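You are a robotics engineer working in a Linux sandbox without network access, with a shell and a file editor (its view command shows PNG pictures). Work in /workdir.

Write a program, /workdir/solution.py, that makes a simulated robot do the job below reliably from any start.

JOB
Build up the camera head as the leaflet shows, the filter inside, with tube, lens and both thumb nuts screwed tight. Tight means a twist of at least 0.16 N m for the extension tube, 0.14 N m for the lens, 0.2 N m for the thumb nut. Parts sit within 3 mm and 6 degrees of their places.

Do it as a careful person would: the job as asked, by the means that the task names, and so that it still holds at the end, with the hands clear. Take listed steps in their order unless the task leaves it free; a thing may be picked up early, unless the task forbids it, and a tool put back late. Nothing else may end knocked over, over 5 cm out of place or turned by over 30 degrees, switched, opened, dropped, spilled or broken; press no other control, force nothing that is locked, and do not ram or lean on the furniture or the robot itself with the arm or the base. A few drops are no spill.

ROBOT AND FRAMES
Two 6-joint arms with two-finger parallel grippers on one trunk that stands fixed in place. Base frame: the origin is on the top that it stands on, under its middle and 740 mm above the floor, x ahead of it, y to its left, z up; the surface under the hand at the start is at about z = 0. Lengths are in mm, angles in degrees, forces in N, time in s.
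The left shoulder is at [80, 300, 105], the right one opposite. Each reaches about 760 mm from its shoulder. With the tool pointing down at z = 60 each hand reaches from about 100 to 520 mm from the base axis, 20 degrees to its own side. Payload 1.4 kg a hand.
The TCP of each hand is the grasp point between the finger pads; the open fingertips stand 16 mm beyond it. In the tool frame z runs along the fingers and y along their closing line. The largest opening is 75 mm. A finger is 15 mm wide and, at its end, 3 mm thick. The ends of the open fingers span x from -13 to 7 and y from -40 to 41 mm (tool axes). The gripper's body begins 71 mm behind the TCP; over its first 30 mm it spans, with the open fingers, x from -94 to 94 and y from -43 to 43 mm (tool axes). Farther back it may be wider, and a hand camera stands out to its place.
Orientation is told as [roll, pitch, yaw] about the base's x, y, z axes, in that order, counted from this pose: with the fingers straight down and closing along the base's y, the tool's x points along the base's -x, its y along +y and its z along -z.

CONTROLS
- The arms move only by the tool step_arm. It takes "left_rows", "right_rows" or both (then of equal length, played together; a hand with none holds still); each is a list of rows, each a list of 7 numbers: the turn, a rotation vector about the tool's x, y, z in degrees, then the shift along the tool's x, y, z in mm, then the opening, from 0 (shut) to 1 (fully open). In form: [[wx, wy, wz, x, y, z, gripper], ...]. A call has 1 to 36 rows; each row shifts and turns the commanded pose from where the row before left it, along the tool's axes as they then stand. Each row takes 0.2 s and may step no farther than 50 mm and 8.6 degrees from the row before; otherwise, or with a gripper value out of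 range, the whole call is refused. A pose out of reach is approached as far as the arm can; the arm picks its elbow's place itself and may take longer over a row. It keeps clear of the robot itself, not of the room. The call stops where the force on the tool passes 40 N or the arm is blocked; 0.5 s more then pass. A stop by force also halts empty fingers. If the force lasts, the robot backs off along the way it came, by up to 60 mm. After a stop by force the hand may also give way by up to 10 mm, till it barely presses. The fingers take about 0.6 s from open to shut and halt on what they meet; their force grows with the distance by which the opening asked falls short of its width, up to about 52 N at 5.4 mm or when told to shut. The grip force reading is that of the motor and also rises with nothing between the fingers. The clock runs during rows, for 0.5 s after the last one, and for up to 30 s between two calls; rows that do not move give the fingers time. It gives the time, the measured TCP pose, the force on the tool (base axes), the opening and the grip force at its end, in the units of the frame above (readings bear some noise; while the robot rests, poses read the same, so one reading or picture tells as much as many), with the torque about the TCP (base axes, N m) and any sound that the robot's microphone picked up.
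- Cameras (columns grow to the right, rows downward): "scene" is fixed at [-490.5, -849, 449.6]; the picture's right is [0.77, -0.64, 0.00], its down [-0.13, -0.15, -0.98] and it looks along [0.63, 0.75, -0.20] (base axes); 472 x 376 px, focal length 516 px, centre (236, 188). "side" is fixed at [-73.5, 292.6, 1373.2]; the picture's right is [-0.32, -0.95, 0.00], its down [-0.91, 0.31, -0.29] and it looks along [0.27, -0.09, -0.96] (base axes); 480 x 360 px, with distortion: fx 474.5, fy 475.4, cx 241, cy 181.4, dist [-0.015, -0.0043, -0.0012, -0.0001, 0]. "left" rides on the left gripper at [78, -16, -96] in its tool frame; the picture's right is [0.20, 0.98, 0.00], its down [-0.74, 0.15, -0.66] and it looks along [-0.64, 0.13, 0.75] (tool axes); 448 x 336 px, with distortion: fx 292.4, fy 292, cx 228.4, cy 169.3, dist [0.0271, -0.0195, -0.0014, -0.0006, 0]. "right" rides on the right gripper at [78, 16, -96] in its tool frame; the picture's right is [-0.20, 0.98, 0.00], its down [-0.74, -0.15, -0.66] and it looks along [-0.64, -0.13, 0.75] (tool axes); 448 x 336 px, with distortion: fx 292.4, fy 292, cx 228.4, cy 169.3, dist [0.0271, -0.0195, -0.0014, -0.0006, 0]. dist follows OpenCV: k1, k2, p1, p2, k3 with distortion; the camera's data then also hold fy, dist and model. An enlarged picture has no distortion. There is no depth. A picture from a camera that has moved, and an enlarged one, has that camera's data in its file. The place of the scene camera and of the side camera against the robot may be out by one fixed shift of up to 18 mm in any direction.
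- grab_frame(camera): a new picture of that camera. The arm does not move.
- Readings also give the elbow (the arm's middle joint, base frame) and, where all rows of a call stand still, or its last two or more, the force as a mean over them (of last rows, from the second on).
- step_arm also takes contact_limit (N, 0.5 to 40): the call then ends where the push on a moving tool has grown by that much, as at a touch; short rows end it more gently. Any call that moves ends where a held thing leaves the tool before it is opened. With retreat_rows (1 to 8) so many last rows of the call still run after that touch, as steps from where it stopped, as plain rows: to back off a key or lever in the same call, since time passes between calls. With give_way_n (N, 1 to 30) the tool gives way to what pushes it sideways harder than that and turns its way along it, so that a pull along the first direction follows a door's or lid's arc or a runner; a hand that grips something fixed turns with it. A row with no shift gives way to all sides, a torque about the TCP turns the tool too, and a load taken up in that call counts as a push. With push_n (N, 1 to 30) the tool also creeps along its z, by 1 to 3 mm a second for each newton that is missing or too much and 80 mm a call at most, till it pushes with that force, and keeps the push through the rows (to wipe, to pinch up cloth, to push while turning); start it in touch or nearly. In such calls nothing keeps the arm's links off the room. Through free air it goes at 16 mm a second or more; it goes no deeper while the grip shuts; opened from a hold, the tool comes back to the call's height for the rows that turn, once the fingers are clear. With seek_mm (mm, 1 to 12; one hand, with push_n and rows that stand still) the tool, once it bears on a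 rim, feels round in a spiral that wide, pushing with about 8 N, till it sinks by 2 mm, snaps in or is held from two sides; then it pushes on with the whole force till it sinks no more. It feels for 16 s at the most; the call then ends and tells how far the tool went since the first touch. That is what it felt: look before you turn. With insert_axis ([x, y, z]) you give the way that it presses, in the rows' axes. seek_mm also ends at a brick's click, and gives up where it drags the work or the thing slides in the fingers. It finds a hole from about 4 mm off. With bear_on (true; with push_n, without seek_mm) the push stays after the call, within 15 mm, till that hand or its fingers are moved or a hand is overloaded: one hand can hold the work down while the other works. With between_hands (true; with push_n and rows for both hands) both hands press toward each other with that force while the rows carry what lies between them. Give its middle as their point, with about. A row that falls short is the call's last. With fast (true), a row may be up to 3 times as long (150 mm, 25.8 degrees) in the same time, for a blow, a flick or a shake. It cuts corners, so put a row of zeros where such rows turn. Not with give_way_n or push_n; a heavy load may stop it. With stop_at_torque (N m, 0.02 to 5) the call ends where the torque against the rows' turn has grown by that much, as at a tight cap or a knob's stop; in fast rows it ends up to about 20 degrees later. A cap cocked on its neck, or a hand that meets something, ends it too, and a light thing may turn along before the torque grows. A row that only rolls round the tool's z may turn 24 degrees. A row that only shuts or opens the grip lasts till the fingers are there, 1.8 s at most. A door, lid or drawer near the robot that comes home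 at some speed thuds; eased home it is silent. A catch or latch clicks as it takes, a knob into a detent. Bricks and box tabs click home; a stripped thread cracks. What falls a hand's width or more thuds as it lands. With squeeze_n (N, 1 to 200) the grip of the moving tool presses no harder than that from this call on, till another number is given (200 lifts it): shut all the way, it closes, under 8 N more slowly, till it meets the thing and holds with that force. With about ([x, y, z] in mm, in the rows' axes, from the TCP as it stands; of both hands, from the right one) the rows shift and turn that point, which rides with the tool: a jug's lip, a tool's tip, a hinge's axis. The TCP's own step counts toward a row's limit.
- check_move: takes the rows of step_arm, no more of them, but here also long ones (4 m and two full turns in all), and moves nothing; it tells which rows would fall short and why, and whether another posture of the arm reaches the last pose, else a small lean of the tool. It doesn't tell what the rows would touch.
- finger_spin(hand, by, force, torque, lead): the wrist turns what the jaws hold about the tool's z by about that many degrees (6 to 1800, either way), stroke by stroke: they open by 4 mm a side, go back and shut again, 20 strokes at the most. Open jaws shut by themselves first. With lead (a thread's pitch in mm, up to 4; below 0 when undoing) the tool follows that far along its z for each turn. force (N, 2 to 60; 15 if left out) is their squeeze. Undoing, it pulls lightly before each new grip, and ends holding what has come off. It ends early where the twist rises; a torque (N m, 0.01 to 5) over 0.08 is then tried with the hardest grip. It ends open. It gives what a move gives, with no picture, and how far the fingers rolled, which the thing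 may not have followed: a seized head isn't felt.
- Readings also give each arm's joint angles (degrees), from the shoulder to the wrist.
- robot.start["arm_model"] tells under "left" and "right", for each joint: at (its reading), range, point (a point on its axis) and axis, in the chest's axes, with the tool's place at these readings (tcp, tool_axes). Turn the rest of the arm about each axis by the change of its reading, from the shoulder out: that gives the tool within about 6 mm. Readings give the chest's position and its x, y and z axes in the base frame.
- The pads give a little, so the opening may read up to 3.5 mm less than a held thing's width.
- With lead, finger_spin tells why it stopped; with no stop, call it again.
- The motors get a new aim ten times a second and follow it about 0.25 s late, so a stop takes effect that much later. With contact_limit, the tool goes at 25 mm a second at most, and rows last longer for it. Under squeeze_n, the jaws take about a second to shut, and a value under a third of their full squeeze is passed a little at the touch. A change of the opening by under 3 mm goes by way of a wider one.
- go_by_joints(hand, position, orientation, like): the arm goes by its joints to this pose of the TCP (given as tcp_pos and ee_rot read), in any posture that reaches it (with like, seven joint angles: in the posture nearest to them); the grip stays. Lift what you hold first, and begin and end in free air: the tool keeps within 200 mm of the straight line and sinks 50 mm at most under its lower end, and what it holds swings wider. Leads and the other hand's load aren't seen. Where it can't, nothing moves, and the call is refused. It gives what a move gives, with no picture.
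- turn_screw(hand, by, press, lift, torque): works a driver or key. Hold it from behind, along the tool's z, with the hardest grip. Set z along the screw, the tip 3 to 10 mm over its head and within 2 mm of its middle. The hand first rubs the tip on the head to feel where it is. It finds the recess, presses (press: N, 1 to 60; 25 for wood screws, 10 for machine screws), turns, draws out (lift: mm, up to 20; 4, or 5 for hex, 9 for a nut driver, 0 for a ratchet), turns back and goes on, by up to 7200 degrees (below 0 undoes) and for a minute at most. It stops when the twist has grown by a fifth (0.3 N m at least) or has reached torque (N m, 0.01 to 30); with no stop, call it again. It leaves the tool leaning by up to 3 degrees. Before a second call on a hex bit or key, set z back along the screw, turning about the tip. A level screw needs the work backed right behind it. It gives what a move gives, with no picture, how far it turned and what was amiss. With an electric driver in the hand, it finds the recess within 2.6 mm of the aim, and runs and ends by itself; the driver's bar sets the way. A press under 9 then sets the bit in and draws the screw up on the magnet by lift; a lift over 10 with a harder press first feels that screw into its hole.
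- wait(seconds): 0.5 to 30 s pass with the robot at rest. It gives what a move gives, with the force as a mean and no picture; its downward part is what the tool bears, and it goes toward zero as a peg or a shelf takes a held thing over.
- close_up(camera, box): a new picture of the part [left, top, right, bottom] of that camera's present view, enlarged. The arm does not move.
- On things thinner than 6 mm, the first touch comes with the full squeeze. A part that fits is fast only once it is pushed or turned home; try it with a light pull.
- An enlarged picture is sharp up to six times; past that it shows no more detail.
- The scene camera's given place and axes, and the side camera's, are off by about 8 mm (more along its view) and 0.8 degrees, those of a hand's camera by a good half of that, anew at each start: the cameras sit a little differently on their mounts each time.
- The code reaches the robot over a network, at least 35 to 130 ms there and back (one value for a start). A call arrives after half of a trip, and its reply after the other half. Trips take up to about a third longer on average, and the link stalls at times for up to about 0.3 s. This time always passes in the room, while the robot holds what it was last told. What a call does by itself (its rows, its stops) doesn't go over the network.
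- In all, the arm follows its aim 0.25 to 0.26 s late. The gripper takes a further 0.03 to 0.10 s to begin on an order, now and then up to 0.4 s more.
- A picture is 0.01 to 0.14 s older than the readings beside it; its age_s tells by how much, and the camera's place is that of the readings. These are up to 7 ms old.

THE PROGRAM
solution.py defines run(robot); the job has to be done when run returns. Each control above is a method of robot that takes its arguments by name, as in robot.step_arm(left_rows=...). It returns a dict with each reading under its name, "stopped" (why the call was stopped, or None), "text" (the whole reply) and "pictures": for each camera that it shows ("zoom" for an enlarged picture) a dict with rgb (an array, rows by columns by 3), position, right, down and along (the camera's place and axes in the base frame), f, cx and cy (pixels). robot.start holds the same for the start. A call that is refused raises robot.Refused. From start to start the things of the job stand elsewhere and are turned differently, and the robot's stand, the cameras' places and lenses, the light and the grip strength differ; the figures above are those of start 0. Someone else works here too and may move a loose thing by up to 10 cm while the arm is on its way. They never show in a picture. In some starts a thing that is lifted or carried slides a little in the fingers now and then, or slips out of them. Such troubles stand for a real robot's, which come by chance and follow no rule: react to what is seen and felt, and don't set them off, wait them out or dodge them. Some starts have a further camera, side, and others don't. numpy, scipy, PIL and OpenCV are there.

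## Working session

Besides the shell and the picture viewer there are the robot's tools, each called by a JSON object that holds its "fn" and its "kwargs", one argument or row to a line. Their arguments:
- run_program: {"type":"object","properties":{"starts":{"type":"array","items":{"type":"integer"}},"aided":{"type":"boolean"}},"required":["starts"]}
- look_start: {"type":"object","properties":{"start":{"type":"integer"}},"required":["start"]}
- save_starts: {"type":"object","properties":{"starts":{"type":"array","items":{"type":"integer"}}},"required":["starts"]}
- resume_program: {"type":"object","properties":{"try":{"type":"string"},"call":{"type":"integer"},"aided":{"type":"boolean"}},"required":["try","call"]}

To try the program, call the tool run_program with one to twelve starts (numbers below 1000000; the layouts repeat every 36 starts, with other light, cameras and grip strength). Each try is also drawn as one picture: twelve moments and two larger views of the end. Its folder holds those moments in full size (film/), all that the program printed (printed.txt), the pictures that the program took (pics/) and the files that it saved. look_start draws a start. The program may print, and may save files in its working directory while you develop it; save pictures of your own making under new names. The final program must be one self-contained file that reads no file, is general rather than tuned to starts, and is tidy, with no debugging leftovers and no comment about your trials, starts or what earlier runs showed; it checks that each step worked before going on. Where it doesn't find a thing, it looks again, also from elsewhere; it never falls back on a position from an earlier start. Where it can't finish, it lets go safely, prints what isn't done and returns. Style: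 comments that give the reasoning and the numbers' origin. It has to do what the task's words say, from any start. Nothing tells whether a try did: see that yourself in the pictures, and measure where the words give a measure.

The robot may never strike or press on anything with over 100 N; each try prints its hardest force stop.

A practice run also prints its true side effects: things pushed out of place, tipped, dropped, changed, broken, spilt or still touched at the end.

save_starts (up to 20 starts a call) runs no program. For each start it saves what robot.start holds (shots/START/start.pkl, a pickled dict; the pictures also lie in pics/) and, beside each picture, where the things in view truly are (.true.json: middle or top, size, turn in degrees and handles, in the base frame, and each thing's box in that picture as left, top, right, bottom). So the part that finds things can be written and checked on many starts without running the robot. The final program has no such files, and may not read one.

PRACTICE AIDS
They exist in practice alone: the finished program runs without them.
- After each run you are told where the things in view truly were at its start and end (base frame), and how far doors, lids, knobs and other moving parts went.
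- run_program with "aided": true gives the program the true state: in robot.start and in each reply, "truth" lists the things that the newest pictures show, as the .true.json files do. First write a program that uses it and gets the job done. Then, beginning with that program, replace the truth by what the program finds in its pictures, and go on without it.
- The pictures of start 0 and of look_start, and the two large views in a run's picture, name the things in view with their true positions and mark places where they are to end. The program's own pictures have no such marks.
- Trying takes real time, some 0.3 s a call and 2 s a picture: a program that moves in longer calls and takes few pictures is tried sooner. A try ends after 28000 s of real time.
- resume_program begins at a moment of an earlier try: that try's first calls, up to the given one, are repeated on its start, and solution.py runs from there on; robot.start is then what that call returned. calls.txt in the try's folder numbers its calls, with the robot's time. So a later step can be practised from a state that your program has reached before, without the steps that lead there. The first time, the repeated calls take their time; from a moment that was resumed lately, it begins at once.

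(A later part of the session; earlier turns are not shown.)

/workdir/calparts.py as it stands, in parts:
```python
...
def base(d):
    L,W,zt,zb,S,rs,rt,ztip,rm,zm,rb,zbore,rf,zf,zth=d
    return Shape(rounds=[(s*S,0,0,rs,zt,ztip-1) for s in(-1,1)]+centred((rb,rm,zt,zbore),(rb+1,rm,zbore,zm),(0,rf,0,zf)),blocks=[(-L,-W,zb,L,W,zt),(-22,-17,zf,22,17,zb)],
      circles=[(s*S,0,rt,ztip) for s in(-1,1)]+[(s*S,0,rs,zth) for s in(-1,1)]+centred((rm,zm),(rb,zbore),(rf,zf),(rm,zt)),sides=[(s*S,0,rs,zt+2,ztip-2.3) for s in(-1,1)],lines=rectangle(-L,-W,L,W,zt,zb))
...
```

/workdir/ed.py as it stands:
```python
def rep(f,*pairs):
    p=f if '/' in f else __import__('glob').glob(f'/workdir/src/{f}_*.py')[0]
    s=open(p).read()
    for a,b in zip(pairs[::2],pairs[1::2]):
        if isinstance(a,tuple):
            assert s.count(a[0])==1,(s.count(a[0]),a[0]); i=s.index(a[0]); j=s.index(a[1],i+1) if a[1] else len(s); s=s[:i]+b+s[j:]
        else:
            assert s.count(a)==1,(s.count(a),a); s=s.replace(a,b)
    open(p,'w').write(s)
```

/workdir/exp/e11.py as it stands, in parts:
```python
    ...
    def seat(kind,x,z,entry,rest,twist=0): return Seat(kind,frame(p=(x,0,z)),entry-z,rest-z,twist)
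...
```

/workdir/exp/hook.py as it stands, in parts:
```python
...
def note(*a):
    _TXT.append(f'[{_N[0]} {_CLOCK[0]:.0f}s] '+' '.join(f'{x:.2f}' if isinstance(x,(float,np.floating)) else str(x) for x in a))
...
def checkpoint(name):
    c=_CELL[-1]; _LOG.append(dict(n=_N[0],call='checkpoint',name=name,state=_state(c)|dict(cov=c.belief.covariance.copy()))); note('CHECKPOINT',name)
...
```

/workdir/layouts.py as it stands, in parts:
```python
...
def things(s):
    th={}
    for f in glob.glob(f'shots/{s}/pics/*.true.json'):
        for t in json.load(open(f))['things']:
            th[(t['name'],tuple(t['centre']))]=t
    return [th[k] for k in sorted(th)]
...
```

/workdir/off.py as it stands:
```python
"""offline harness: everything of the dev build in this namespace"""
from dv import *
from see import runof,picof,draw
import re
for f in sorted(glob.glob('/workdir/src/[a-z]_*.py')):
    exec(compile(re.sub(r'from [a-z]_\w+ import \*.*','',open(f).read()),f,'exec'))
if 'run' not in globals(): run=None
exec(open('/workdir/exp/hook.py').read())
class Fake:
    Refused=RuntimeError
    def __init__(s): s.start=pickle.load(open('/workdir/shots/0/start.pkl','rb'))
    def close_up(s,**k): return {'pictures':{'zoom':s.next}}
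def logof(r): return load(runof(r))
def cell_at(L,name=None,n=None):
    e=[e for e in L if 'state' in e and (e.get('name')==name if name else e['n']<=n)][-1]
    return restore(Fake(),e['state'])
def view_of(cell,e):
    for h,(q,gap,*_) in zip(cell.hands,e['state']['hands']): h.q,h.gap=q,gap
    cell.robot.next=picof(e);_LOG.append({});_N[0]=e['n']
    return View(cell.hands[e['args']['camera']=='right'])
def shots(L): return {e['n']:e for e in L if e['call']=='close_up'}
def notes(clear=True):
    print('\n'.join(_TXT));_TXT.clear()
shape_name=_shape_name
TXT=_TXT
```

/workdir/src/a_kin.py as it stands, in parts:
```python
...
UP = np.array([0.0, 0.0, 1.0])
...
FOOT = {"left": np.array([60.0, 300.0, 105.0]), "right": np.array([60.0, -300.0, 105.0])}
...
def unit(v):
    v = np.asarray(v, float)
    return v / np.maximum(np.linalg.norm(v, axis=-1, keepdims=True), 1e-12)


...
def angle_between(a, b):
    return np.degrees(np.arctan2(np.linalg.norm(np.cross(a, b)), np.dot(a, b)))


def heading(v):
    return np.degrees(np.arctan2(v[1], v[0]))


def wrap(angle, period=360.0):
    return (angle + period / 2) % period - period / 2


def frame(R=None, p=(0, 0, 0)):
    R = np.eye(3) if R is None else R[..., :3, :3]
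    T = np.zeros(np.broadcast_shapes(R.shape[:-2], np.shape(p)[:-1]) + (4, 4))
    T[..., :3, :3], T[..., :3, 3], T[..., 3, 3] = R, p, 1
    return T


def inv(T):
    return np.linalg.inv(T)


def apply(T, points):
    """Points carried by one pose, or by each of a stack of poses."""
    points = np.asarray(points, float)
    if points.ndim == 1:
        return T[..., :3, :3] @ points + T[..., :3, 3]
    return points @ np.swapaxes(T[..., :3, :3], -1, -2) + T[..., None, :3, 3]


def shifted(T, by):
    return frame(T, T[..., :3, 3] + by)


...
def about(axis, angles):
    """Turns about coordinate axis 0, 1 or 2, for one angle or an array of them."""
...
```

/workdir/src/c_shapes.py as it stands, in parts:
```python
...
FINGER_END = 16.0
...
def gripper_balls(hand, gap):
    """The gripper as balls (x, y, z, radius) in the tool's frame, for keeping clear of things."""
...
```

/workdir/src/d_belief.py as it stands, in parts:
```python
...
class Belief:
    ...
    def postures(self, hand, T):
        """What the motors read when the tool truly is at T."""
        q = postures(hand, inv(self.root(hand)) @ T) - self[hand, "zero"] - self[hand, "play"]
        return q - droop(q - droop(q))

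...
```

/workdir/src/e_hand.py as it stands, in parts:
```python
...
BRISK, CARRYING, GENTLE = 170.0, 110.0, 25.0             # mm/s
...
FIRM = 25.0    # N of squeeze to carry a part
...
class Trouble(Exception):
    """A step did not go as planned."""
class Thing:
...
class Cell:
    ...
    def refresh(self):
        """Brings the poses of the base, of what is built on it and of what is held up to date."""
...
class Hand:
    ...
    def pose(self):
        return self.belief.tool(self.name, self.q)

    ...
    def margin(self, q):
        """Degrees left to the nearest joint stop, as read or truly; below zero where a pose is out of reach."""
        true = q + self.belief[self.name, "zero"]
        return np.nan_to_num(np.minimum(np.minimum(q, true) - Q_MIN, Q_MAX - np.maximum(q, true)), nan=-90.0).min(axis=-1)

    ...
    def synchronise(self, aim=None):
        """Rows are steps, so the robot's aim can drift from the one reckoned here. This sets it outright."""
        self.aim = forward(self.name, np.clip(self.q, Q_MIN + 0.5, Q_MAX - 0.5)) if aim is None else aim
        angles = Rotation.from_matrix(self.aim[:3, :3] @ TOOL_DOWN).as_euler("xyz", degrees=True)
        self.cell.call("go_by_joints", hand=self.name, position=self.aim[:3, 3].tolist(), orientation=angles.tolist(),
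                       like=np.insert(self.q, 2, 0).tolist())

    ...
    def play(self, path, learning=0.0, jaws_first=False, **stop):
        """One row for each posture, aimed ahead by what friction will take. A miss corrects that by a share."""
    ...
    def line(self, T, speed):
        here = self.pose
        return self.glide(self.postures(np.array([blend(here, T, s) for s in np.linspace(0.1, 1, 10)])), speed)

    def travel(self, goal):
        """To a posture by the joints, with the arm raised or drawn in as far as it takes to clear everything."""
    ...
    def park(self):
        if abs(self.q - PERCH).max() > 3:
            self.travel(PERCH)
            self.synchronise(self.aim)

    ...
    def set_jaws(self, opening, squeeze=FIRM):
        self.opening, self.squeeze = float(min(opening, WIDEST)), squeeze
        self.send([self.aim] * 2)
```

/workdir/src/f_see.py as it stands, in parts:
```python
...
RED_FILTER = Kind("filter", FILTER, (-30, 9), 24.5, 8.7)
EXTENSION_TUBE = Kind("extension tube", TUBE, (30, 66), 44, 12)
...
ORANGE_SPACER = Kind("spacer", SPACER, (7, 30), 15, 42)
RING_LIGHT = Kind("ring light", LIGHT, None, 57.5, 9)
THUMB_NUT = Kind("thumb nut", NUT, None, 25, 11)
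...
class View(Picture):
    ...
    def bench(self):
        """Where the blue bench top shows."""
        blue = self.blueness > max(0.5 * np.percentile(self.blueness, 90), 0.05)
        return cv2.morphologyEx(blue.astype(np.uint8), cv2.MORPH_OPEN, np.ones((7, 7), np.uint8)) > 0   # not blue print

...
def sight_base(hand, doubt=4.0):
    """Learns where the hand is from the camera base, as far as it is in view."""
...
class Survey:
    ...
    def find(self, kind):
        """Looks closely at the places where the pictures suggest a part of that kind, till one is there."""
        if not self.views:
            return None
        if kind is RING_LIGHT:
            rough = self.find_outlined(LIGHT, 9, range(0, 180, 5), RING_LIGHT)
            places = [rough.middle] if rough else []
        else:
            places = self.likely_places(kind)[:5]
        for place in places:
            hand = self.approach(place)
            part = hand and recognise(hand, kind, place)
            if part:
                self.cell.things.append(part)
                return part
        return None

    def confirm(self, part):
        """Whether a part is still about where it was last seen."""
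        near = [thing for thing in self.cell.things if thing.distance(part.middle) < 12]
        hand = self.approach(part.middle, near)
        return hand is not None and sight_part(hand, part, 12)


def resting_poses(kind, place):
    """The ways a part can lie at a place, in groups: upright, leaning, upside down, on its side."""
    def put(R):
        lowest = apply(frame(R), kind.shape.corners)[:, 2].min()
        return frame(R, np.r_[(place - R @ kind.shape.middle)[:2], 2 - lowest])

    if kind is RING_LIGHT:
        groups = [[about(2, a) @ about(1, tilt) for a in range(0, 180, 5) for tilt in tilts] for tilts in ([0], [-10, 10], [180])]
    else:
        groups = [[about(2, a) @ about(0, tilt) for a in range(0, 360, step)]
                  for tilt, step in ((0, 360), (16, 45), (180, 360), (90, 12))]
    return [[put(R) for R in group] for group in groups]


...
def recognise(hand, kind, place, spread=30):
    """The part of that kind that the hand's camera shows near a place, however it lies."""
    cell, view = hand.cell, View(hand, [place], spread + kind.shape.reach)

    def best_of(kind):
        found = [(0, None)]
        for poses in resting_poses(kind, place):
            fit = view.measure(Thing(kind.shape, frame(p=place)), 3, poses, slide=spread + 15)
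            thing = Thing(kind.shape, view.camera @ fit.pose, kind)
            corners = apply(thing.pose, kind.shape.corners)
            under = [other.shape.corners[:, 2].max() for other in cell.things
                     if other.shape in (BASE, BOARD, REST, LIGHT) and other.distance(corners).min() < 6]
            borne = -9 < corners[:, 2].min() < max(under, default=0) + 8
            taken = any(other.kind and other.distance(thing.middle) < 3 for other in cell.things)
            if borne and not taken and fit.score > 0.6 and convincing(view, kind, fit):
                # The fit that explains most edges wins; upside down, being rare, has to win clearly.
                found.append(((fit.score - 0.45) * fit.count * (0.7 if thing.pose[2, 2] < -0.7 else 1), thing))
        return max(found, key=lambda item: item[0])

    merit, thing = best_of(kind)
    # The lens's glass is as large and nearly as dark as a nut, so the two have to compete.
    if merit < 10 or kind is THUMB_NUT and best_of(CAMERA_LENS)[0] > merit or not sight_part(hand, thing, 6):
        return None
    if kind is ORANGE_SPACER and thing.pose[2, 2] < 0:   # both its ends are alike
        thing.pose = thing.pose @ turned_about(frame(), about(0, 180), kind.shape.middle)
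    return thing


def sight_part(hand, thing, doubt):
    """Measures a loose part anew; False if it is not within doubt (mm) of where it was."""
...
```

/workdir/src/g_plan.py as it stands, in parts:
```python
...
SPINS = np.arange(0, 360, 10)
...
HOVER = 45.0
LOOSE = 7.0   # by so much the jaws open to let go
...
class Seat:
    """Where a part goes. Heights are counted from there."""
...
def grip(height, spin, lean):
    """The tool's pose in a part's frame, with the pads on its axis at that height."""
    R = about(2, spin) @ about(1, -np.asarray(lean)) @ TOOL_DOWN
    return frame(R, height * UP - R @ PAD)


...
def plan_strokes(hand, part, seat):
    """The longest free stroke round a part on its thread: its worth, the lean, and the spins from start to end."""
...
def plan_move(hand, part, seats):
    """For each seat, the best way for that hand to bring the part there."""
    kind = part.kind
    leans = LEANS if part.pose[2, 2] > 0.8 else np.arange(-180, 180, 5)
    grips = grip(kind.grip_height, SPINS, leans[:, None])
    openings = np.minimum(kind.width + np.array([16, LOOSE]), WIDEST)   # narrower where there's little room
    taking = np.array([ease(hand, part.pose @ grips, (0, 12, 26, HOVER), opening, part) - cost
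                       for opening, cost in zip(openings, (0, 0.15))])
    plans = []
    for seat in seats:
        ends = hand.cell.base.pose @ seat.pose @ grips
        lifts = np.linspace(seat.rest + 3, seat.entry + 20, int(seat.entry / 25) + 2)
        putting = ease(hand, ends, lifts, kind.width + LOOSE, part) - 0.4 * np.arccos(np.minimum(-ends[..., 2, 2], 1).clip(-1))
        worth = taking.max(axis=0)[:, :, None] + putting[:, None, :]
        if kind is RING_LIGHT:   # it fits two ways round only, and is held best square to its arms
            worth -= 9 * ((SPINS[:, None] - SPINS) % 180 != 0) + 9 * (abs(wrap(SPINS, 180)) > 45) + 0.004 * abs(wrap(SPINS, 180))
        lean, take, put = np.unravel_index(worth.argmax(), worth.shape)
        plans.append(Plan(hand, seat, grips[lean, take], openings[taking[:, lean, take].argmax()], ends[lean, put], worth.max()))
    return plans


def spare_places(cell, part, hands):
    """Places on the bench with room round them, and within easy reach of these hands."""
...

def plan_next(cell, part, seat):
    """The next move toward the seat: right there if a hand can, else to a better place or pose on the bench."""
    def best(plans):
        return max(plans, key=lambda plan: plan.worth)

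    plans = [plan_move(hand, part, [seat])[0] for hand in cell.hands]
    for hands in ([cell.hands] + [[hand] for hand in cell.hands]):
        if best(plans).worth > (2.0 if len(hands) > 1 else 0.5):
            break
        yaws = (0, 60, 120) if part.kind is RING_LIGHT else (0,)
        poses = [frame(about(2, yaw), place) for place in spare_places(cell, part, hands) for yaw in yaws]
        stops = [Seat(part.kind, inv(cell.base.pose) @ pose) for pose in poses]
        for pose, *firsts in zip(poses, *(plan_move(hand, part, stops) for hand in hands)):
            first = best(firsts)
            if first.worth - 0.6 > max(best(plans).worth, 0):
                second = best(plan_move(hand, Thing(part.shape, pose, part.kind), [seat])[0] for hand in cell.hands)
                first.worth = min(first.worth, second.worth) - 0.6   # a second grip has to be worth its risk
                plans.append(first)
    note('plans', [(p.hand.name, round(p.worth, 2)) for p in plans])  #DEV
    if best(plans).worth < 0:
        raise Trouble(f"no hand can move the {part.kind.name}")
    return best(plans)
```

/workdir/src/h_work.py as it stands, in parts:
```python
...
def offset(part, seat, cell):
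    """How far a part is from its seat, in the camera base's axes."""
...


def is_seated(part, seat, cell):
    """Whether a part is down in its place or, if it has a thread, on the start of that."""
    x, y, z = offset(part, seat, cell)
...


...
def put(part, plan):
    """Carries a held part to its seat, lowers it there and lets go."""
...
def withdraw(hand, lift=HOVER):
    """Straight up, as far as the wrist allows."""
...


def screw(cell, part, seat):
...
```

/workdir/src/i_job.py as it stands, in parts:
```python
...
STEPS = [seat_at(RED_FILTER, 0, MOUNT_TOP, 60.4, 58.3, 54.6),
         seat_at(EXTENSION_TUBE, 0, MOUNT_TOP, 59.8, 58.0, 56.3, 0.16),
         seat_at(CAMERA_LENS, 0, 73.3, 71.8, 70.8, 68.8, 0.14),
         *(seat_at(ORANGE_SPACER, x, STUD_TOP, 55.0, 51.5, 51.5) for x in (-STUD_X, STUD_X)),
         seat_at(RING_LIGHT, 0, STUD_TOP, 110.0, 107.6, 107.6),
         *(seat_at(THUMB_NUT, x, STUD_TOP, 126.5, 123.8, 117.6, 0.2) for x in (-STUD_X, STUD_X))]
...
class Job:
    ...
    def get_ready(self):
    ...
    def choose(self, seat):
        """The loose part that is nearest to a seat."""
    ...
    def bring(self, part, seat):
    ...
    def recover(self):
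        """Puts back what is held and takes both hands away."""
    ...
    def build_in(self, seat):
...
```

View /workdir/runs/019_start8/film.png

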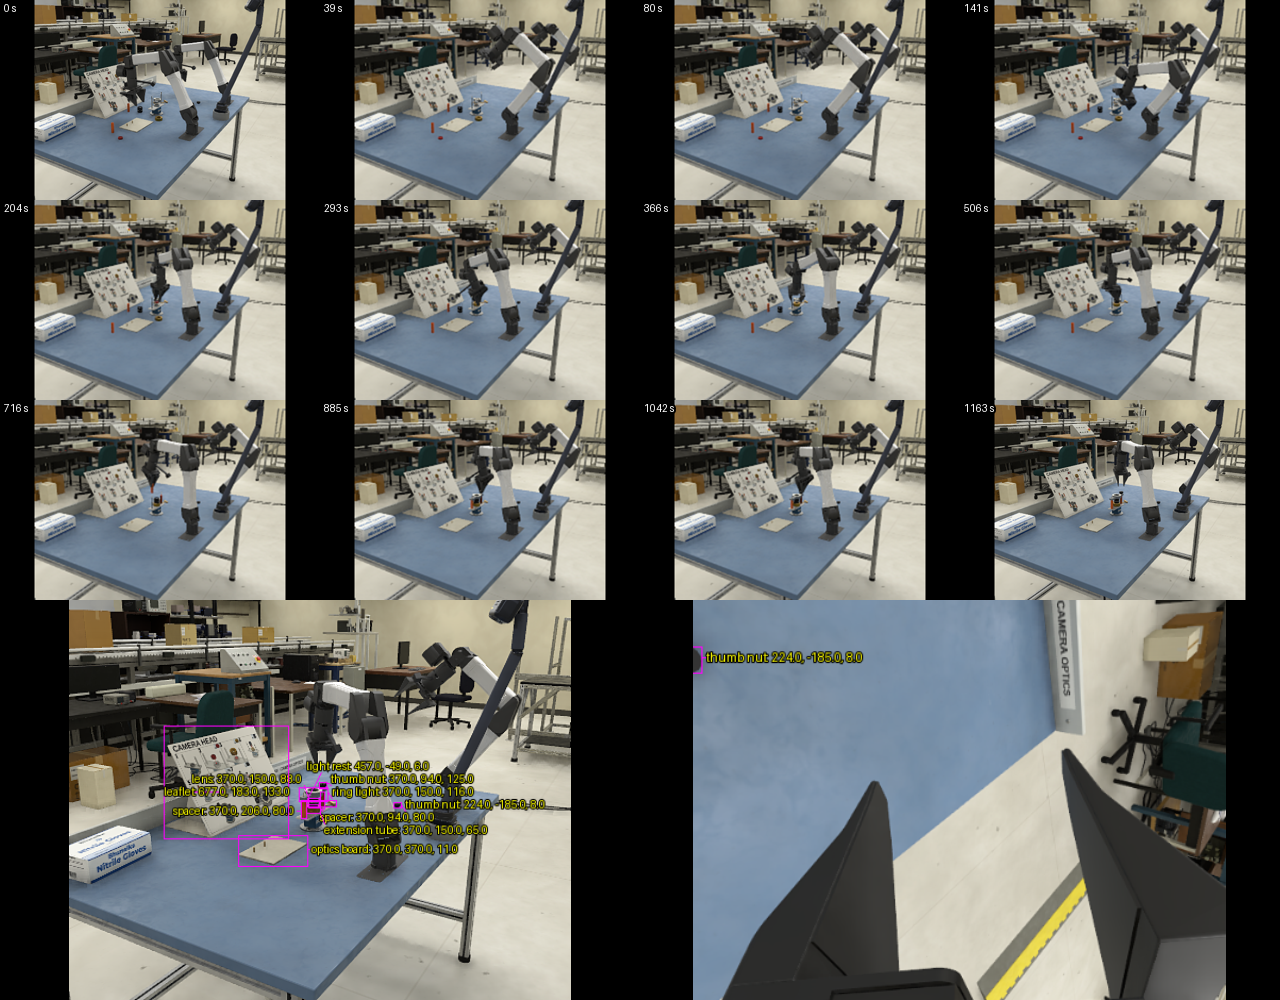

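```bash
cd /workdir && cp -r src bak_src_2 && python3 - <<'E'
from ed import rep
rep('h',('def screw(cell, part, seat):',None),'''class Screwing:
    """Turns a part down its thread with strokes of the whole arm, as the leaning wrist can't roll about the thread's axis."""

    def __init__(self, cell, part, seat):
        self.cell, self.part, self.seat, self.kind = cell, part, seat, part.kind
        options = [(*plan_strokes(hand, part, seat), hand) for hand in cell.hands]
        worth, self.lean, self.spins, self.hand = max(options, key=lambda option: option[0])
        if not worth:
            raise Trouble(f"no hand has room to turn the {self.kind.name}")
        self.middle, self.height = np.median(self.spins), seat.rest
        note('STROKES', self.hand.name, self.lean, self.spins[0], self.spins[-1])  #DEV

    def tools(self, spins, lift=0.0):
        at_seat = self.cell.base.pose @ self.seat.pose @ grip(self.kind.grip_height, spins, self.lean)
        return shifted(at_seat, (self.height + lift) * UP)

    @property
    def spin(self):
        return self.middle + wrap(heading((inv(self.cell.base.pose) @ self.hand.pose)[:3, 1]) - 90 - self.middle)

    def look(self):
        if not (sight_part(self.hand, self.part, 3) and is_seated(self.part, self.seat, self.cell)):
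            return False
        self.height = np.clip(offset(self.part, self.seat, self.cell)[2], 0, self.seat.rest + 1)
        note('HEIGHT', offset(self.part, self.seat, self.cell))  #DEV
        return True

    def swing_to(self, spin):
        """Round the part with open jaws."""
        self.hand.opening, self.hand.squeeze = self.kind.width + LOOSE, FIRM
        spins = np.linspace(self.spin, spin, int(abs(spin - self.spin) / 7.5) + 2)[1:]
        self.hand.play(self.hand.postures(self.tools(spins)), jaws_first=True)

    def turn(self, spins, slip, **stop):
        """Through these spins, with a grip that slips at that twist."""
        hand = self.hand
        shutting, hand.opening, hand.squeeze = hand.opening > 0, 0, slip / (PAD_FRICTION * self.kind.width / 1000)
        return hand.play(hand.postures(self.tools(spins, -0.5)), jaws_first=shutting, **stop)

    def run_down(self):
        """Light strokes till the part meets its shoulder. A thread that binds higher up is turned back and started anew."""
        hand, binds = self.hand, 0
        for count in range(int((self.seat.rest / 0.75 + 3) * 360 / np.ptp(self.spins))):   # no pitch is under 0.75 mm
            stopped = self.turn(self.spins[1:], 0.3, stop_at_torque=0.08)["stopped"]
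            note('STROKE', self.spins[0] - self.spin, self.cell.last[hand.name + "_torque"][2], hand.gap)  #DEV
            if abs(hand.gap + 1 - self.kind.width) > 3.5:
                raise Trouble(f"the jaws did not shut squarely on the {self.kind.name}")
            if stopped or count % 3 == 2:
                hand.set_jaws(self.kind.width + LOOSE)
                self.look()
            if stopped:
                hand.synchronise()
                if self.height < HOME:
                    return
                binds += 1
                if binds % 2 == 0:
                    self.swing_to(self.spins[-1])
                    self.turn(self.spins[-2::-1], 0.3)
            self.swing_to(self.spins[0])
        raise Trouble(f"the {self.kind.name} does not run down its thread")

    def tighten(self):
        """From the shoulder on, the twist climbs over some 30 degrees. It is read at rest, after every 4 degrees."""
        reached = 0
        for _ in range(4):
            self.swing_to(min(self.middle + 28, self.spins[0]))
            for spin in np.arange(self.spin - 4, max(self.middle - 28, self.spins[-1]), -4):
                twist = self.turn(np.array([spin]), 0.62)[self.hand.name + "_torque"][2]
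                note('TIGHTEN', self.spin, twist, self.hand.gap)  #DEV
                reached += twist > self.seat.twist + TWIST_DOUBT
                if reached == 3:
                    self.hand.set_jaws(self.kind.width + LOOSE)
                    return
        raise Trouble(f"the {self.kind.name} does not get tight")

    def run(self):
        hand = self.hand
        hand.opening = self.kind.width + LOOSE
        hand.travel(hand.postures(self.tools(self.middle, HOVER)))
        sight_base(hand)
        if not self.look():
            raise Lost(f"the {self.kind.name} is not on its thread")
        hand.line(self.tools(self.middle), 2 * GENTLE)
        sight_base(hand)
        self.swing_to(self.spins[0])
        try:
            self.run_down()
            checkpoint('snug ' + self.kind.name)  #DEV
            self.tighten()
        finally:
            self.swing_to(self.middle)   # the way out is free here
        if not self.look() or self.height > HOME:
            raise Trouble(f"the {self.kind.name} does not show on its shoulder")
        withdraw(hand)
''',
'class Lost(Trouble):','''PAD_FRICTION = 0.47   # the jaws slip on a knurled rim at this times their squeeze times its diameter
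TWIST_DOUBT = 0.24    # N m; the joints' friction adds up to about 0.15 to the twist that is read
HOME = 1.3            # a part seen lower than this over its place is down; heights are seen to about 0.6 mm


class Lost(Trouble):''',
'z < seat.inside + 0.5 and','z < (seat.inside + 0.5 if seat.twist else 2.2) and')
rep('e',
'''        lean, aims, joints = 0,''','''        self.check_reach(path)
        lean, aims, joints = 0,''',
'''        if self.margin(np.array(waypoints)).min() < -5:
            raise Trouble(f"a pose is out of the {self.name} arm's reach")
''','''        self.check_reach(waypoints)
''',
'''        wanted = min(20,''','''        self.check_reach([goal])
        wanted = min(20,''',
'''    def bodies(self):''','''    def check_reach(self, path):
        if self.margin(np.array(path)).min() < -5:
            raise Trouble(f"a pose is out of the {self.name} arm's reach")

    def bodies(self):''')
rep('i',
('    def build_in(self, seat):',None),'''    def build_in(self, seat):
        part, troubled = None, False
        for tries_left in range(8, -1, -1):
            try:
                if troubled:
                    self.recover()
                    if part and not self.survey.confirm(part):
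                        self.cell.things.remove(part)
                        self.survey.forget(part.middle)
                        part = None
                part = part or self.choose(seat)
                self.bring(part, seat)
                checkpoint(f'set {STEPS.index(seat)}')  #DEV
                if seat.twist:
                    self.park()
                    Screwing(self.cell, part, seat).run()
                part.on_base = seat.pose
                self.cell.refresh()
                checkpoint(f'done {STEPS.index(seat)}')  #DEV
                return
            except Trouble as trouble:
                note('TROUBLE', trouble)  #DEV
                if not tries_left:
                    raise
                print(f"{trouble}; trying again")
                troubled = True

    def finish(self):
        """Lets go and takes the hands clear."""
        for _ in range(3):
            try:
                return self.recover()
            except Trouble as trouble:
                print(f"The hands are not yet clear: {trouble}.")


def run(robot):
    job, left = Job(robot), list(STEPS)
    try:
        job.get_ready()
        while left:
            job.build_in(left[0])
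            left.pop(0)
    except Trouble as trouble:
        print(f"Stopped: {trouble}. Not built in: {', '.join(seat.kind.name for seat in left)}.")
    job.finish()
''')
E
cat src/d_belief.py | sed -n 1,109p
```

```text
from c_shapes import *  #DEV


# ----------------------------------------------------------------------------
# Calibration. The fingers lie some degrees and millimetres from where the motors
# read them, so one Kalman filter learns both arms from the camera base, which is
# bolted down, and from the fingers in each hand's own camera.
# ----------------------------------------------------------------------------
def camera_mount(hand):
    """A hand camera's nominal pose in its tool's frame, from the robot's description."""
    m = MIRROR[hand]
    right, along = unit([-0.2031 * m, 0.9792, 0]), unit([-0.6428, -0.1333 * m, 0.7544])
    return frame(np.c_[right, np.cross(along, right), along], (78, 16 * m, -96))


def outreach(q):
    """How far the wrist is out from the arm's foot."""
    lift, elbow = np.radians(q[..., 1]), np.radians(q[..., 2] - FOREARM_KINK)
    return SHOULDER + UPPER_ARM * np.sin(lift) + FOREARM * np.sin(lift + elbow)


def droop(q):
    """Degrees by which gravity bends shoulder and wrist beyond their readings, as fitted to pictures of the base."""
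    slope, nod, none = np.radians(q[..., 1:4].sum(axis=-1)), np.radians(q[..., 4]), 0 * q[..., 0]
    return np.stack([none, outreach(q) / 630, none, 0.8 * np.sin(slope), -0.55 * np.cos(nod) * np.cos(slope), none], axis=-1)


class Belief:
    # Standard deviations before any look; poses are three turns, then three shifts.
    # "play" is the part of a joint's error that changes whenever it moves.
    ARM_DOUBT = {"root": [0.3, 0.3, 0.05, 1.5, 2, 1.2], "zero": [2, 0.7, 0.8, 3.5, 2.5, 3],
                 "mount": [0.4, 0.4, 0.4, 5, 5, 5], "play": [0.06, 0.06, 0.06, 0.12, 0.12, 0.12]}

    def __init__(self):
        doubts = {(hand, name): sd for hand in MIRROR for name, sd in self.ARM_DOUBT.items()}
        doubts.update(base=[1] * 6, held=[1] * 6)
        self.slots = {key: np.arange(6 * i, 6 * i + 6) for i, key in enumerate(doubts)}
        self.covariance = np.diag(np.ravel(list(doubts.values())) ** 2.0)
        self.x = np.zeros(len(self.covariance))
        self.nominal = {(hand, "mount"): camera_mount(hand) for hand in MIRROR}
        # Against the bench, both arms stand tipped back by nearly a degree.
        self.nominal.update({(hand, "root"): frame(about(1, -0.9), FOOT[hand] - 0.5 * UP) for hand in MIRROR})

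    def __getitem__(self, key):
        return self.x[self.slots[key]]

    def pose(self, key):
        return nudged(self.nominal[key], self[key])

    def restart(self, key, pose, doubt):
        slot = self.slots[key]
        self.nominal[key], self.x[slot] = pose, 0
        self.covariance[slot] = self.covariance[:, slot] = 0
        self.covariance[slot, slot] = np.square(doubt)

    def moved(self, hand, travel):
        slot, kept = self.slots[hand, "play"], np.exp(-abs(travel) / 0.7)
        self.x[slot] *= kept
        self.covariance[slot] *= kept[:, None]
        self.covariance[:, slot] *= kept
        self.covariance[slot, slot] += (1 - kept ** 2) * np.square(self.ARM_DOUBT["play"])

    def root(self, hand):
        return self.pose((hand, "root")) @ frame(p=-FOOT[hand])

    def tool(self, hand, q):
        """Where the tool truly is when the motors read q."""
        return self.root(hand) @ forward(hand, q + droop(q) + self[hand, "zero"] + self[hand, "play"])

    def postures(self, hand, T):
        """What the motors read when the tool truly is at T."""
        q = postures(hand, inv(self.root(hand)) @ T) - self[hand, "zero"] - self[hand, "play"]
        return q - droop(q - droop(q))

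    def camera(self, hand, q):
        return self.tool(hand, q) @ self.pose((hand, "mount"))

    def slopes(self, predict):
        """The pose that predict() gives, and how it changes with each number of the state."""
        x, pose, columns = self.x, predict(), []
        for step in 0.01 * np.eye(len(x)):
            self.x = x + step
            columns.append(difference(predict(), pose) / 0.01)
        self.x = x
        return pose, np.array(columns).T

    def learn(self, predict, fit):
        """Takes in a measured pose that predict() should give. One that is far off is refused."""
        sight, distance = unit(fit.pose[:3, 3]), np.linalg.norm(fit.pose[:3, 3])
        # A large correction is trusted less, as the filter takes it for linear.
        slack = 1 + np.linalg.norm(difference(fit.pose, predict())[3:]) / 2.5
        noise = inv(fit.information + 1e-4 * np.eye(6)) + np.diag([0.06 ** 2] * 3 + [0.1 ** 2] * 3) * slack ** 2
        noise[3:, 3:] += np.outer(sight, sight) * (0.003 * distance) ** 2   # blur makes things look a little larger or smaller
        before = self.x
        for _ in range(3):
            pose, H = self.slopes(predict)
            surprise = difference(fit.pose, pose) + H @ (self.x - before)
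            weight = inv(H @ self.covariance @ H.T + noise)
            gain = self.covariance @ H.T @ weight
            last, self.x = self.x, before + gain @ surprise
            if abs(self.x - last).max() < 1:
                break
        self.last_surprise = surprise @ weight @ surprise  #DEV
        if surprise @ weight @ surprise > 60:
            self.x = before
            return False
        self.covariance -= gain @ H @ self.covariance
        self.covariance = (self.covariance + self.covariance.T) / 2
        return True
```

```bash
cd /workdir && python3 - <<'E'
from ed import rep
rep('i','''                        self.survey.forget(part.middle)
                        part = None
''','''                        part, self.survey.views = None, []
''')
E
cat > t25.py <<'E'
from off import *
rng=np.random.default_rng(int(sys.argv[1]))
for r in sys.argv[2:]:
    cell=cell_at(logof(r),'found');cell.unmapped.clear()
    for seat in (STEPS[2],STEPS[3],STEPS[6],STEPS[0],STEPS[1]):
        part=next(t for t in cell.things if t.kind is seat.kind);old=part.pose;out=[]
        for tilt,yaws in ((90,range(0,360,90)),(180,[0])) if seat.kind is not THUMB_NUT else ((50,range(0,360,120)),(90,range(0,360,120)),(180,[0])):
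          for yaw in yaws:
            if seat.kind in(RED_FILTER,EXTENSION_TUBE) and yaw: continue
            R=about(2,yaw)@about(1,tilt);part.pose=frame(R,np.r_[old[:2,3],-apply(frame(R),part.shape.corners)[:,2].min()]);t=time.time()
            try: p=plan_next(cell,part,seat);s=f'{p.hand.name[0]}{"D" if p.seat is seat else "R"}{p.worth:.1f} lean {180 - angle_between(p.grip[:3, 2], UP):.0f}'
            except Trouble: s='NO'
            out.append(f'{tilt}/{yaw}: {s} ({time.time()-t:.0f}s)')
        part.pose=old;print(r,seat.kind.name,old[:2,3].round(),' | '.join(out),flush=True)
E
timeout 550 python3 t25.py 0 019_start3 019_start8
```

```text
019_start3 lens [423. -69.] 90/0: rD2.1 lean 80 (1s) | 90/90: lD2.6 lean 50 (1s) | 90/180: lD2.6 lean 55 (1s) | 90/270: rD2.6 lean 45 (1s) | 180/0: NO (9s)
019_start3 spacer [295.  74.] 90/0: NO (6s) | 90/90: lD2.4 lean 50 (1s) | 90/180: rD2.5 lean 50 (1s) | 90/270: NO (7s) | 180/0: NO (13s)
019_start3 thumb nut [ 288. -295.] 50/0: rD2.7 lean 40 (1s) | 50/120: rD2.9 lean 20 (1s) | 50/240: rD2.9 lean 20 (1s) | 90/0: rD2.4 lean 80 (1s) | 90/120: rD2.7 lean 45 (1s) | 90/240: rD2.7 lean 45 (1s) | 180/0: NO (5s)
019_start3 filter [248. 264.] 90/0: lD1.9 lean 70 (3s) | 180/0: NO (5s)
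019_start3 extension tube [269.   9.] 90/0: NO (8s) | 180/0: NO (7s)
019_start8 lens [462. 191.] 90/0: NO (6s) | 90/90: lD2.7 lean 45 (1s) | 90/180: lD2.6 lean 60 (1s) | 90/270: lD2.5 lean 60 (1s) | 180/0: NO (9s)
019_start8 spacer [406. 525.] 90/0: NO (6s) | 90/90: NO (6s) | 90/180: lD2.5 lean 45 (1s) | 90/270: lD2.4 lean 50 (1s) | 180/0: NO (10s)
019_start8 thumb nut [ 223. -185.] 50/0: rD2.8 lean 30 (1s) | 50/120: rD2.8 lean 30 (1s) | 50/240: rD2.6 lean 60 (1s) | 90/0: rD2.5 lean 70 (1s) | 90/120: lD2.7 lean 45 (1s) | 90/240: rD2.3 lean 75 (1s) | 180/0: NO (5s)
019_start8 filter [323. 562.] 90/0: NO (6s) | 180/0: NO (5s)
019_start8 extension tube [296. 236.] 90/0: NO (6s) | 180/0: NO (6s)
```

```bash
cd /workdir && python3 - <<'E'
from ed import rep
rep('f',('def resting_poses(kind, place):','    if kind is RING_LIGHT:\n        groups'),'''def resting(kind, R, place, floor=0.0):
    """The pose of a part that is turned by R, has its middle over a place and touches that floor."""
    return frame(R, np.r_[(place - R @ kind.shape.middle)[:2], floor - (kind.shape.corners @ R[2]).min()])


def resting_poses(kind, place):
    """The ways a part can lie at a place, in groups: upright, leaning, upside down, on its side."""
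''',
'return [[put(R) for R in group] for group in groups]','return [[resting(kind, R, place, 2) for R in group] for group in groups]',
'''    if kind is ORANGE_SPACER and thing.pose[2, 2] < 0:   # both its ends are alike
''','''    # A spacer's ends are alike. The one that points up, or else to the arm, is the easier to have on top.
    if kind is ORANGE_SPACER and thing.pose[:3, 2] @ (2 * UP + unit(FOOT[hand.name] - thing.middle)) < 0:
''')
rep('g',('def plan_next(cell, part, seat):',"    note('plans'"),'''def plan_next(cell, part, seat):
    """The next move toward the seat: right there if a hand can, else upright to a better place on the bench.

    A part that can't be stood up as it is gets laid on its side first, its top toward the robot.
    """
    def best(plans):
        return max(plans, key=lambda plan: plan.worth)

    def stop_at(place, yaw=0, tilt=0):
        return Seat(part.kind, inv(cell.base.pose) @ resting(part.kind, about(2, yaw) @ about(1, tilt), place))

    plans = [plan_move(hand, part, [seat])[0] for hand in cell.hands]
    for tilt, hands in product((0, 90), [cell.hands] + [[hand] for hand in cell.hands]):
        if best(plans).worth > (0 if tilt else 2.0 if len(hands) > 1 else 0.5):
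            break
        yaws = (120, 180, 240) if tilt or part.kind is RING_LIGHT else (0,)
        stops = [stop_at(place, yaw, tilt) for place in spare_places(cell, part, hands) for yaw in yaws]
        for stop, *firsts in zip(stops, *(plan_move(hand, part, stops) for hand in hands)):
            first, there = best(firsts), Thing(part.shape, cell.base.pose @ stop.pose, part.kind)
            if first.worth - 0.6 > max(best(plans).worth, 0):
                second = best(plan_move(hand, there, [stop_at(there.middle) if tilt else seat])[0] for hand in cell.hands)
                first.worth = min(first.worth, second.worth) - 0.6   # a second grip has to be worth its risk
                plans.append(first)
''')
rep('i','for _ in range(4):\n            if is_seated','for _ in range(6):\n            if is_seated')
E
timeout 550 python3 t25.py 0 019_start3 019_start8
```

```text
019_start3 lens [423. -69.] 90/0: rD2.1 lean 80 (1s) | 90/90: lD2.6 lean 50 (1s) | 90/180: lD2.6 lean 55 (1s) | 90/270: rD2.6 lean 45 (1s) | 180/0: lR1.8 lean 140 (17s)
019_start3 spacer [295.  74.] 90/0: NO (11s) | 90/90: lD2.4 lean 50 (1s) | 90/180: rD2.5 lean 50 (1s) | 90/270: NO (9s) | 180/0: NO (17s)
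019_start3 thumb nut [ 288. -295.] 50/0: rD2.7 lean 40 (1s) | 50/120: rD2.9 lean 20 (1s) | 50/240: rD2.9 lean 20 (1s) | 90/0: rD2.4 lean 80 (1s) | 90/120: rD2.7 lean 45 (1s) | 90/240: rD2.7 lean 45 (1s) | 180/0: NO (9s)
019_start3 filter [248. 264.] 90/0: lD1.9 lean 70 (3s) | 180/0: NO (10s)
019_start3 extension tube [269.   9.] 90/0: lR2.2 lean 105 (24s) | 180/0: NO (13s)
019_start8 lens [462. 191.] 90/0: lR2.1 lean 105 (15s) | 90/90: lD2.7 lean 45 (1s) | 90/180: lD2.6 lean 60 (1s) | 90/270: lD2.5 lean 60 (1s) | 180/0: lR1.9 lean 140 (13s)
019_start8 spacer [406. 525.] 90/0: lR2.1 lean 100 (13s) | 90/90: lR2.1 lean 100 (14s) | 90/180: lD2.5 lean 45 (1s) | 90/270: lD2.4 lean 50 (1s) | 180/0: NO (15s)
019_start8 thumb nut [ 223. -185.] 50/0: rD2.8 lean 30 (1s) | 50/120: rD2.8 lean 30 (1s) | 50/240: rD2.6 lean 60 (1s) | 90/0: rD2.5 lean 70 (1s) | 90/120: lD2.7 lean 45 (1s) | 90/240: rD2.3 lean 75 (1s) | 180/0: NO (10s)
019_start8 filter [323. 562.] 90/0: NO (25s) | 180/0: NO (10s)
019_start8 extension tube [296. 236.] 90/0: lR2.2 lean 105 (18s) | 180/0: NO (12s)
```

```bash
cd /workdir && python3 - <<'E'
from ed import rep
rep('g','product((0, 90), [cell','product((0, 90, 100), [cell',
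'''gets laid on its side first, its top toward the robot.
''','''gets laid on its side first, its top toward the robot;
    one that is upside down may be let go 10 degrees short of that, from where it settles on its rim.
''')
E
sed -i 's/for tilt,yaws in ((90,range(0,360,90)),(180,\[0\])) if.*/for tilt,yaws in ((180,[0]),):/' t25.py; timeout 550 python3 t25.py 0 019_start3 019_start8; python3 build.py exp/none.py
```

```text
019_start3 lens [423. -69.] 180/0: lR1.8 lean 140 (18s)
019_start3 spacer [295.  74.] 180/0: rR2.0 lean 140 (33s)
019_start3 thumb nut [ 288. -295.] 180/0: NO (14s)
019_start3 filter [248. 264.] 180/0: NO (14s)
019_start3 extension tube [269.   9.] 180/0: NO (19s)
019_start8 lens [462. 191.] 180/0: lR1.9 lean 140 (13s)
019_start8 spacer [406. 525.] 180/0: lR2.0 lean 135 (24s)
019_start8 thumb nut [ 223. -185.] 180/0: NO (15s)
019_start8 filter [323. 562.] 180/0: NO (14s)
019_start8 extension tube [296. 236.] 180/0: NO (18s)
1819 lines
```

```bash
cd /workdir && cat > t26.py <<'E'
from off import *
for h in (6,9,12,24):
    ok=[]
    for lean in range(-60,61):
        balls=gripper_balls('left',32);T=grip(h,0,lean)
        if (apply(T,balls[:,:3])[...,2]-balls[:,3]-0.04*(FINGER_END-balls[:,2])).min()>0.5: ok.append(lean)
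    print(h,ok[:1],ok[-1:])
E
python3 t26.py
```

```text
6 [-19] [23]
9 [-37] [46]
12 [-39] [47]
24 [-46] [52]
```

```bash
cd /workdir && cat > t26.py <<'E'
from off import *
cell=cell_at(logof('019_start3'),'found');cell.unmapped.clear()
part=next(t for t in cell.things if t.kind is THUMB_NUT);part.pose=resting(THUMB_NUT,about(1,180),part.middle)
hand=cell.hands[1]
for place in spare_places(cell,part,[hand])[:2]:
  for tilt in (100,105):
    stops=[Seat(part.kind,inv(cell.base.pose)@resting(part.kind,about(2,y)@about(1,tilt),place)) for y in range(0,360,30)]
    up=Seat(part.kind,inv(cell.base.pose)@resting(part.kind,np.eye(3),place))
    print(place,tilt,[round(float(p.worth),1) for p in plan_move(hand,part,stops)],[round(float(plan_move(hand,Thing(part.shape,cell.base.pose@s.pose,part.kind),[up])[0].worth),1) for s in stops])
E
python3 t26.py
```

```text
[ 404. -364.    0.] 100 [-7.5, -7.5, -7.5, -7.5, -7.5, -7.5, -7.5, -7.5, -7.5, -7.5, -7.5, -7.5] [-7.5, -7.5, -7.5, -7.5, -7.5, -7.5, -7.5, -7.5, -7.5, -7.5, -7.5, -7.5]
[ 404. -364.    0.] 105 [-7.5, -7.5, -7.5, -7.5, -7.5, -7.5, -7.5, -7.5, -7.5, -7.5, -7.5, -7.5] [-7.5, -7.5, -7.5, -7.5, -7.5, -7.5, -7.5, -7.5, -7.5, -7.5, -7.5, -7.5]
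[ 432. -324.    0.] 100 [-7.5, -7.5, -7.5, -7.5, -7.5, -7.5, -7.5, -7.5, -7.5, -7.5, -7.5, -7.5] [-7.5, -7.5, -7.5, -7.5, -7.5, -7.5, -7.5, -7.5, -7.5, -7.5, -7.5, -7.5]
[ 432. -324.    0.] 105 [-7.5, -7.5, -7.5, -7.5, -7.5, -7.5, -7.5, -7.5, -7.5, -7.5, -7.5, -7.5] [-7.5, -7.5, -7.5, -7.5, -7.5, -7.5, -7.5, -7.5, -7.5, -7.5, -7.5, -7.5]
```

```bash
cd /workdir && python3 - <<'E'
from ed import rep
rep('g','''    grips = grip(kind.grip_height, SPINS, leans[:, None])
''','''    # Pads that are less than 9 mm over the bench leave the tool little room to lean.
    height = kind.grip_height if part.pose[2, 2] > -0.8 else min(kind.grip_height, kind.shape.corners[:, 2].max() - 9)
    grips = grip(height, SPINS, leans[:, None])
''',
'''                second = best(plan_move(hand, there, [stop_at(there.middle) if tilt else seat])[0] for hand in cell.hands)
''','''                goals = [seat, stop_at(there.middle)] if tilt else [seat]
                second = best(plan for hand in cell.hands for plan in plan_move(hand, there, goals))
''')
E
timeout 550 python3 t25.py 0 019_start3 019_start8; python3 build.py exp/none.py
```

```text
019_start3 lens [423. -69.] 180/0: lR2.0 lean 140 (19s)
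019_start3 spacer [295.  74.] 180/0: rR2.0 lean 140 (43s)
019_start3 thumb nut [ 288. -295.] 180/0: rR2.0 lean 145 (29s)
019_start3 filter [248. 264.] 180/0: lR1.3 lean 135 (23s)
019_start3 extension tube [269.   9.] 180/0: lR2.1 lean 135 (19s)
019_start8 lens [462. 191.] 180/0: lR1.9 lean 140 (13s)
019_start8 spacer [406. 525.] 180/0: lR2.0 lean 135 (28s)
019_start8 thumb nut [ 223. -185.] 180/0: rR2.0 lean 135 (29s)
019_start8 filter [323. 562.] 180/0: lR1.4 lean 135 (23s)
019_start8 extension tube [296. 236.] 180/0: lR2.1 lean 135 (17s)
1822 lines
```

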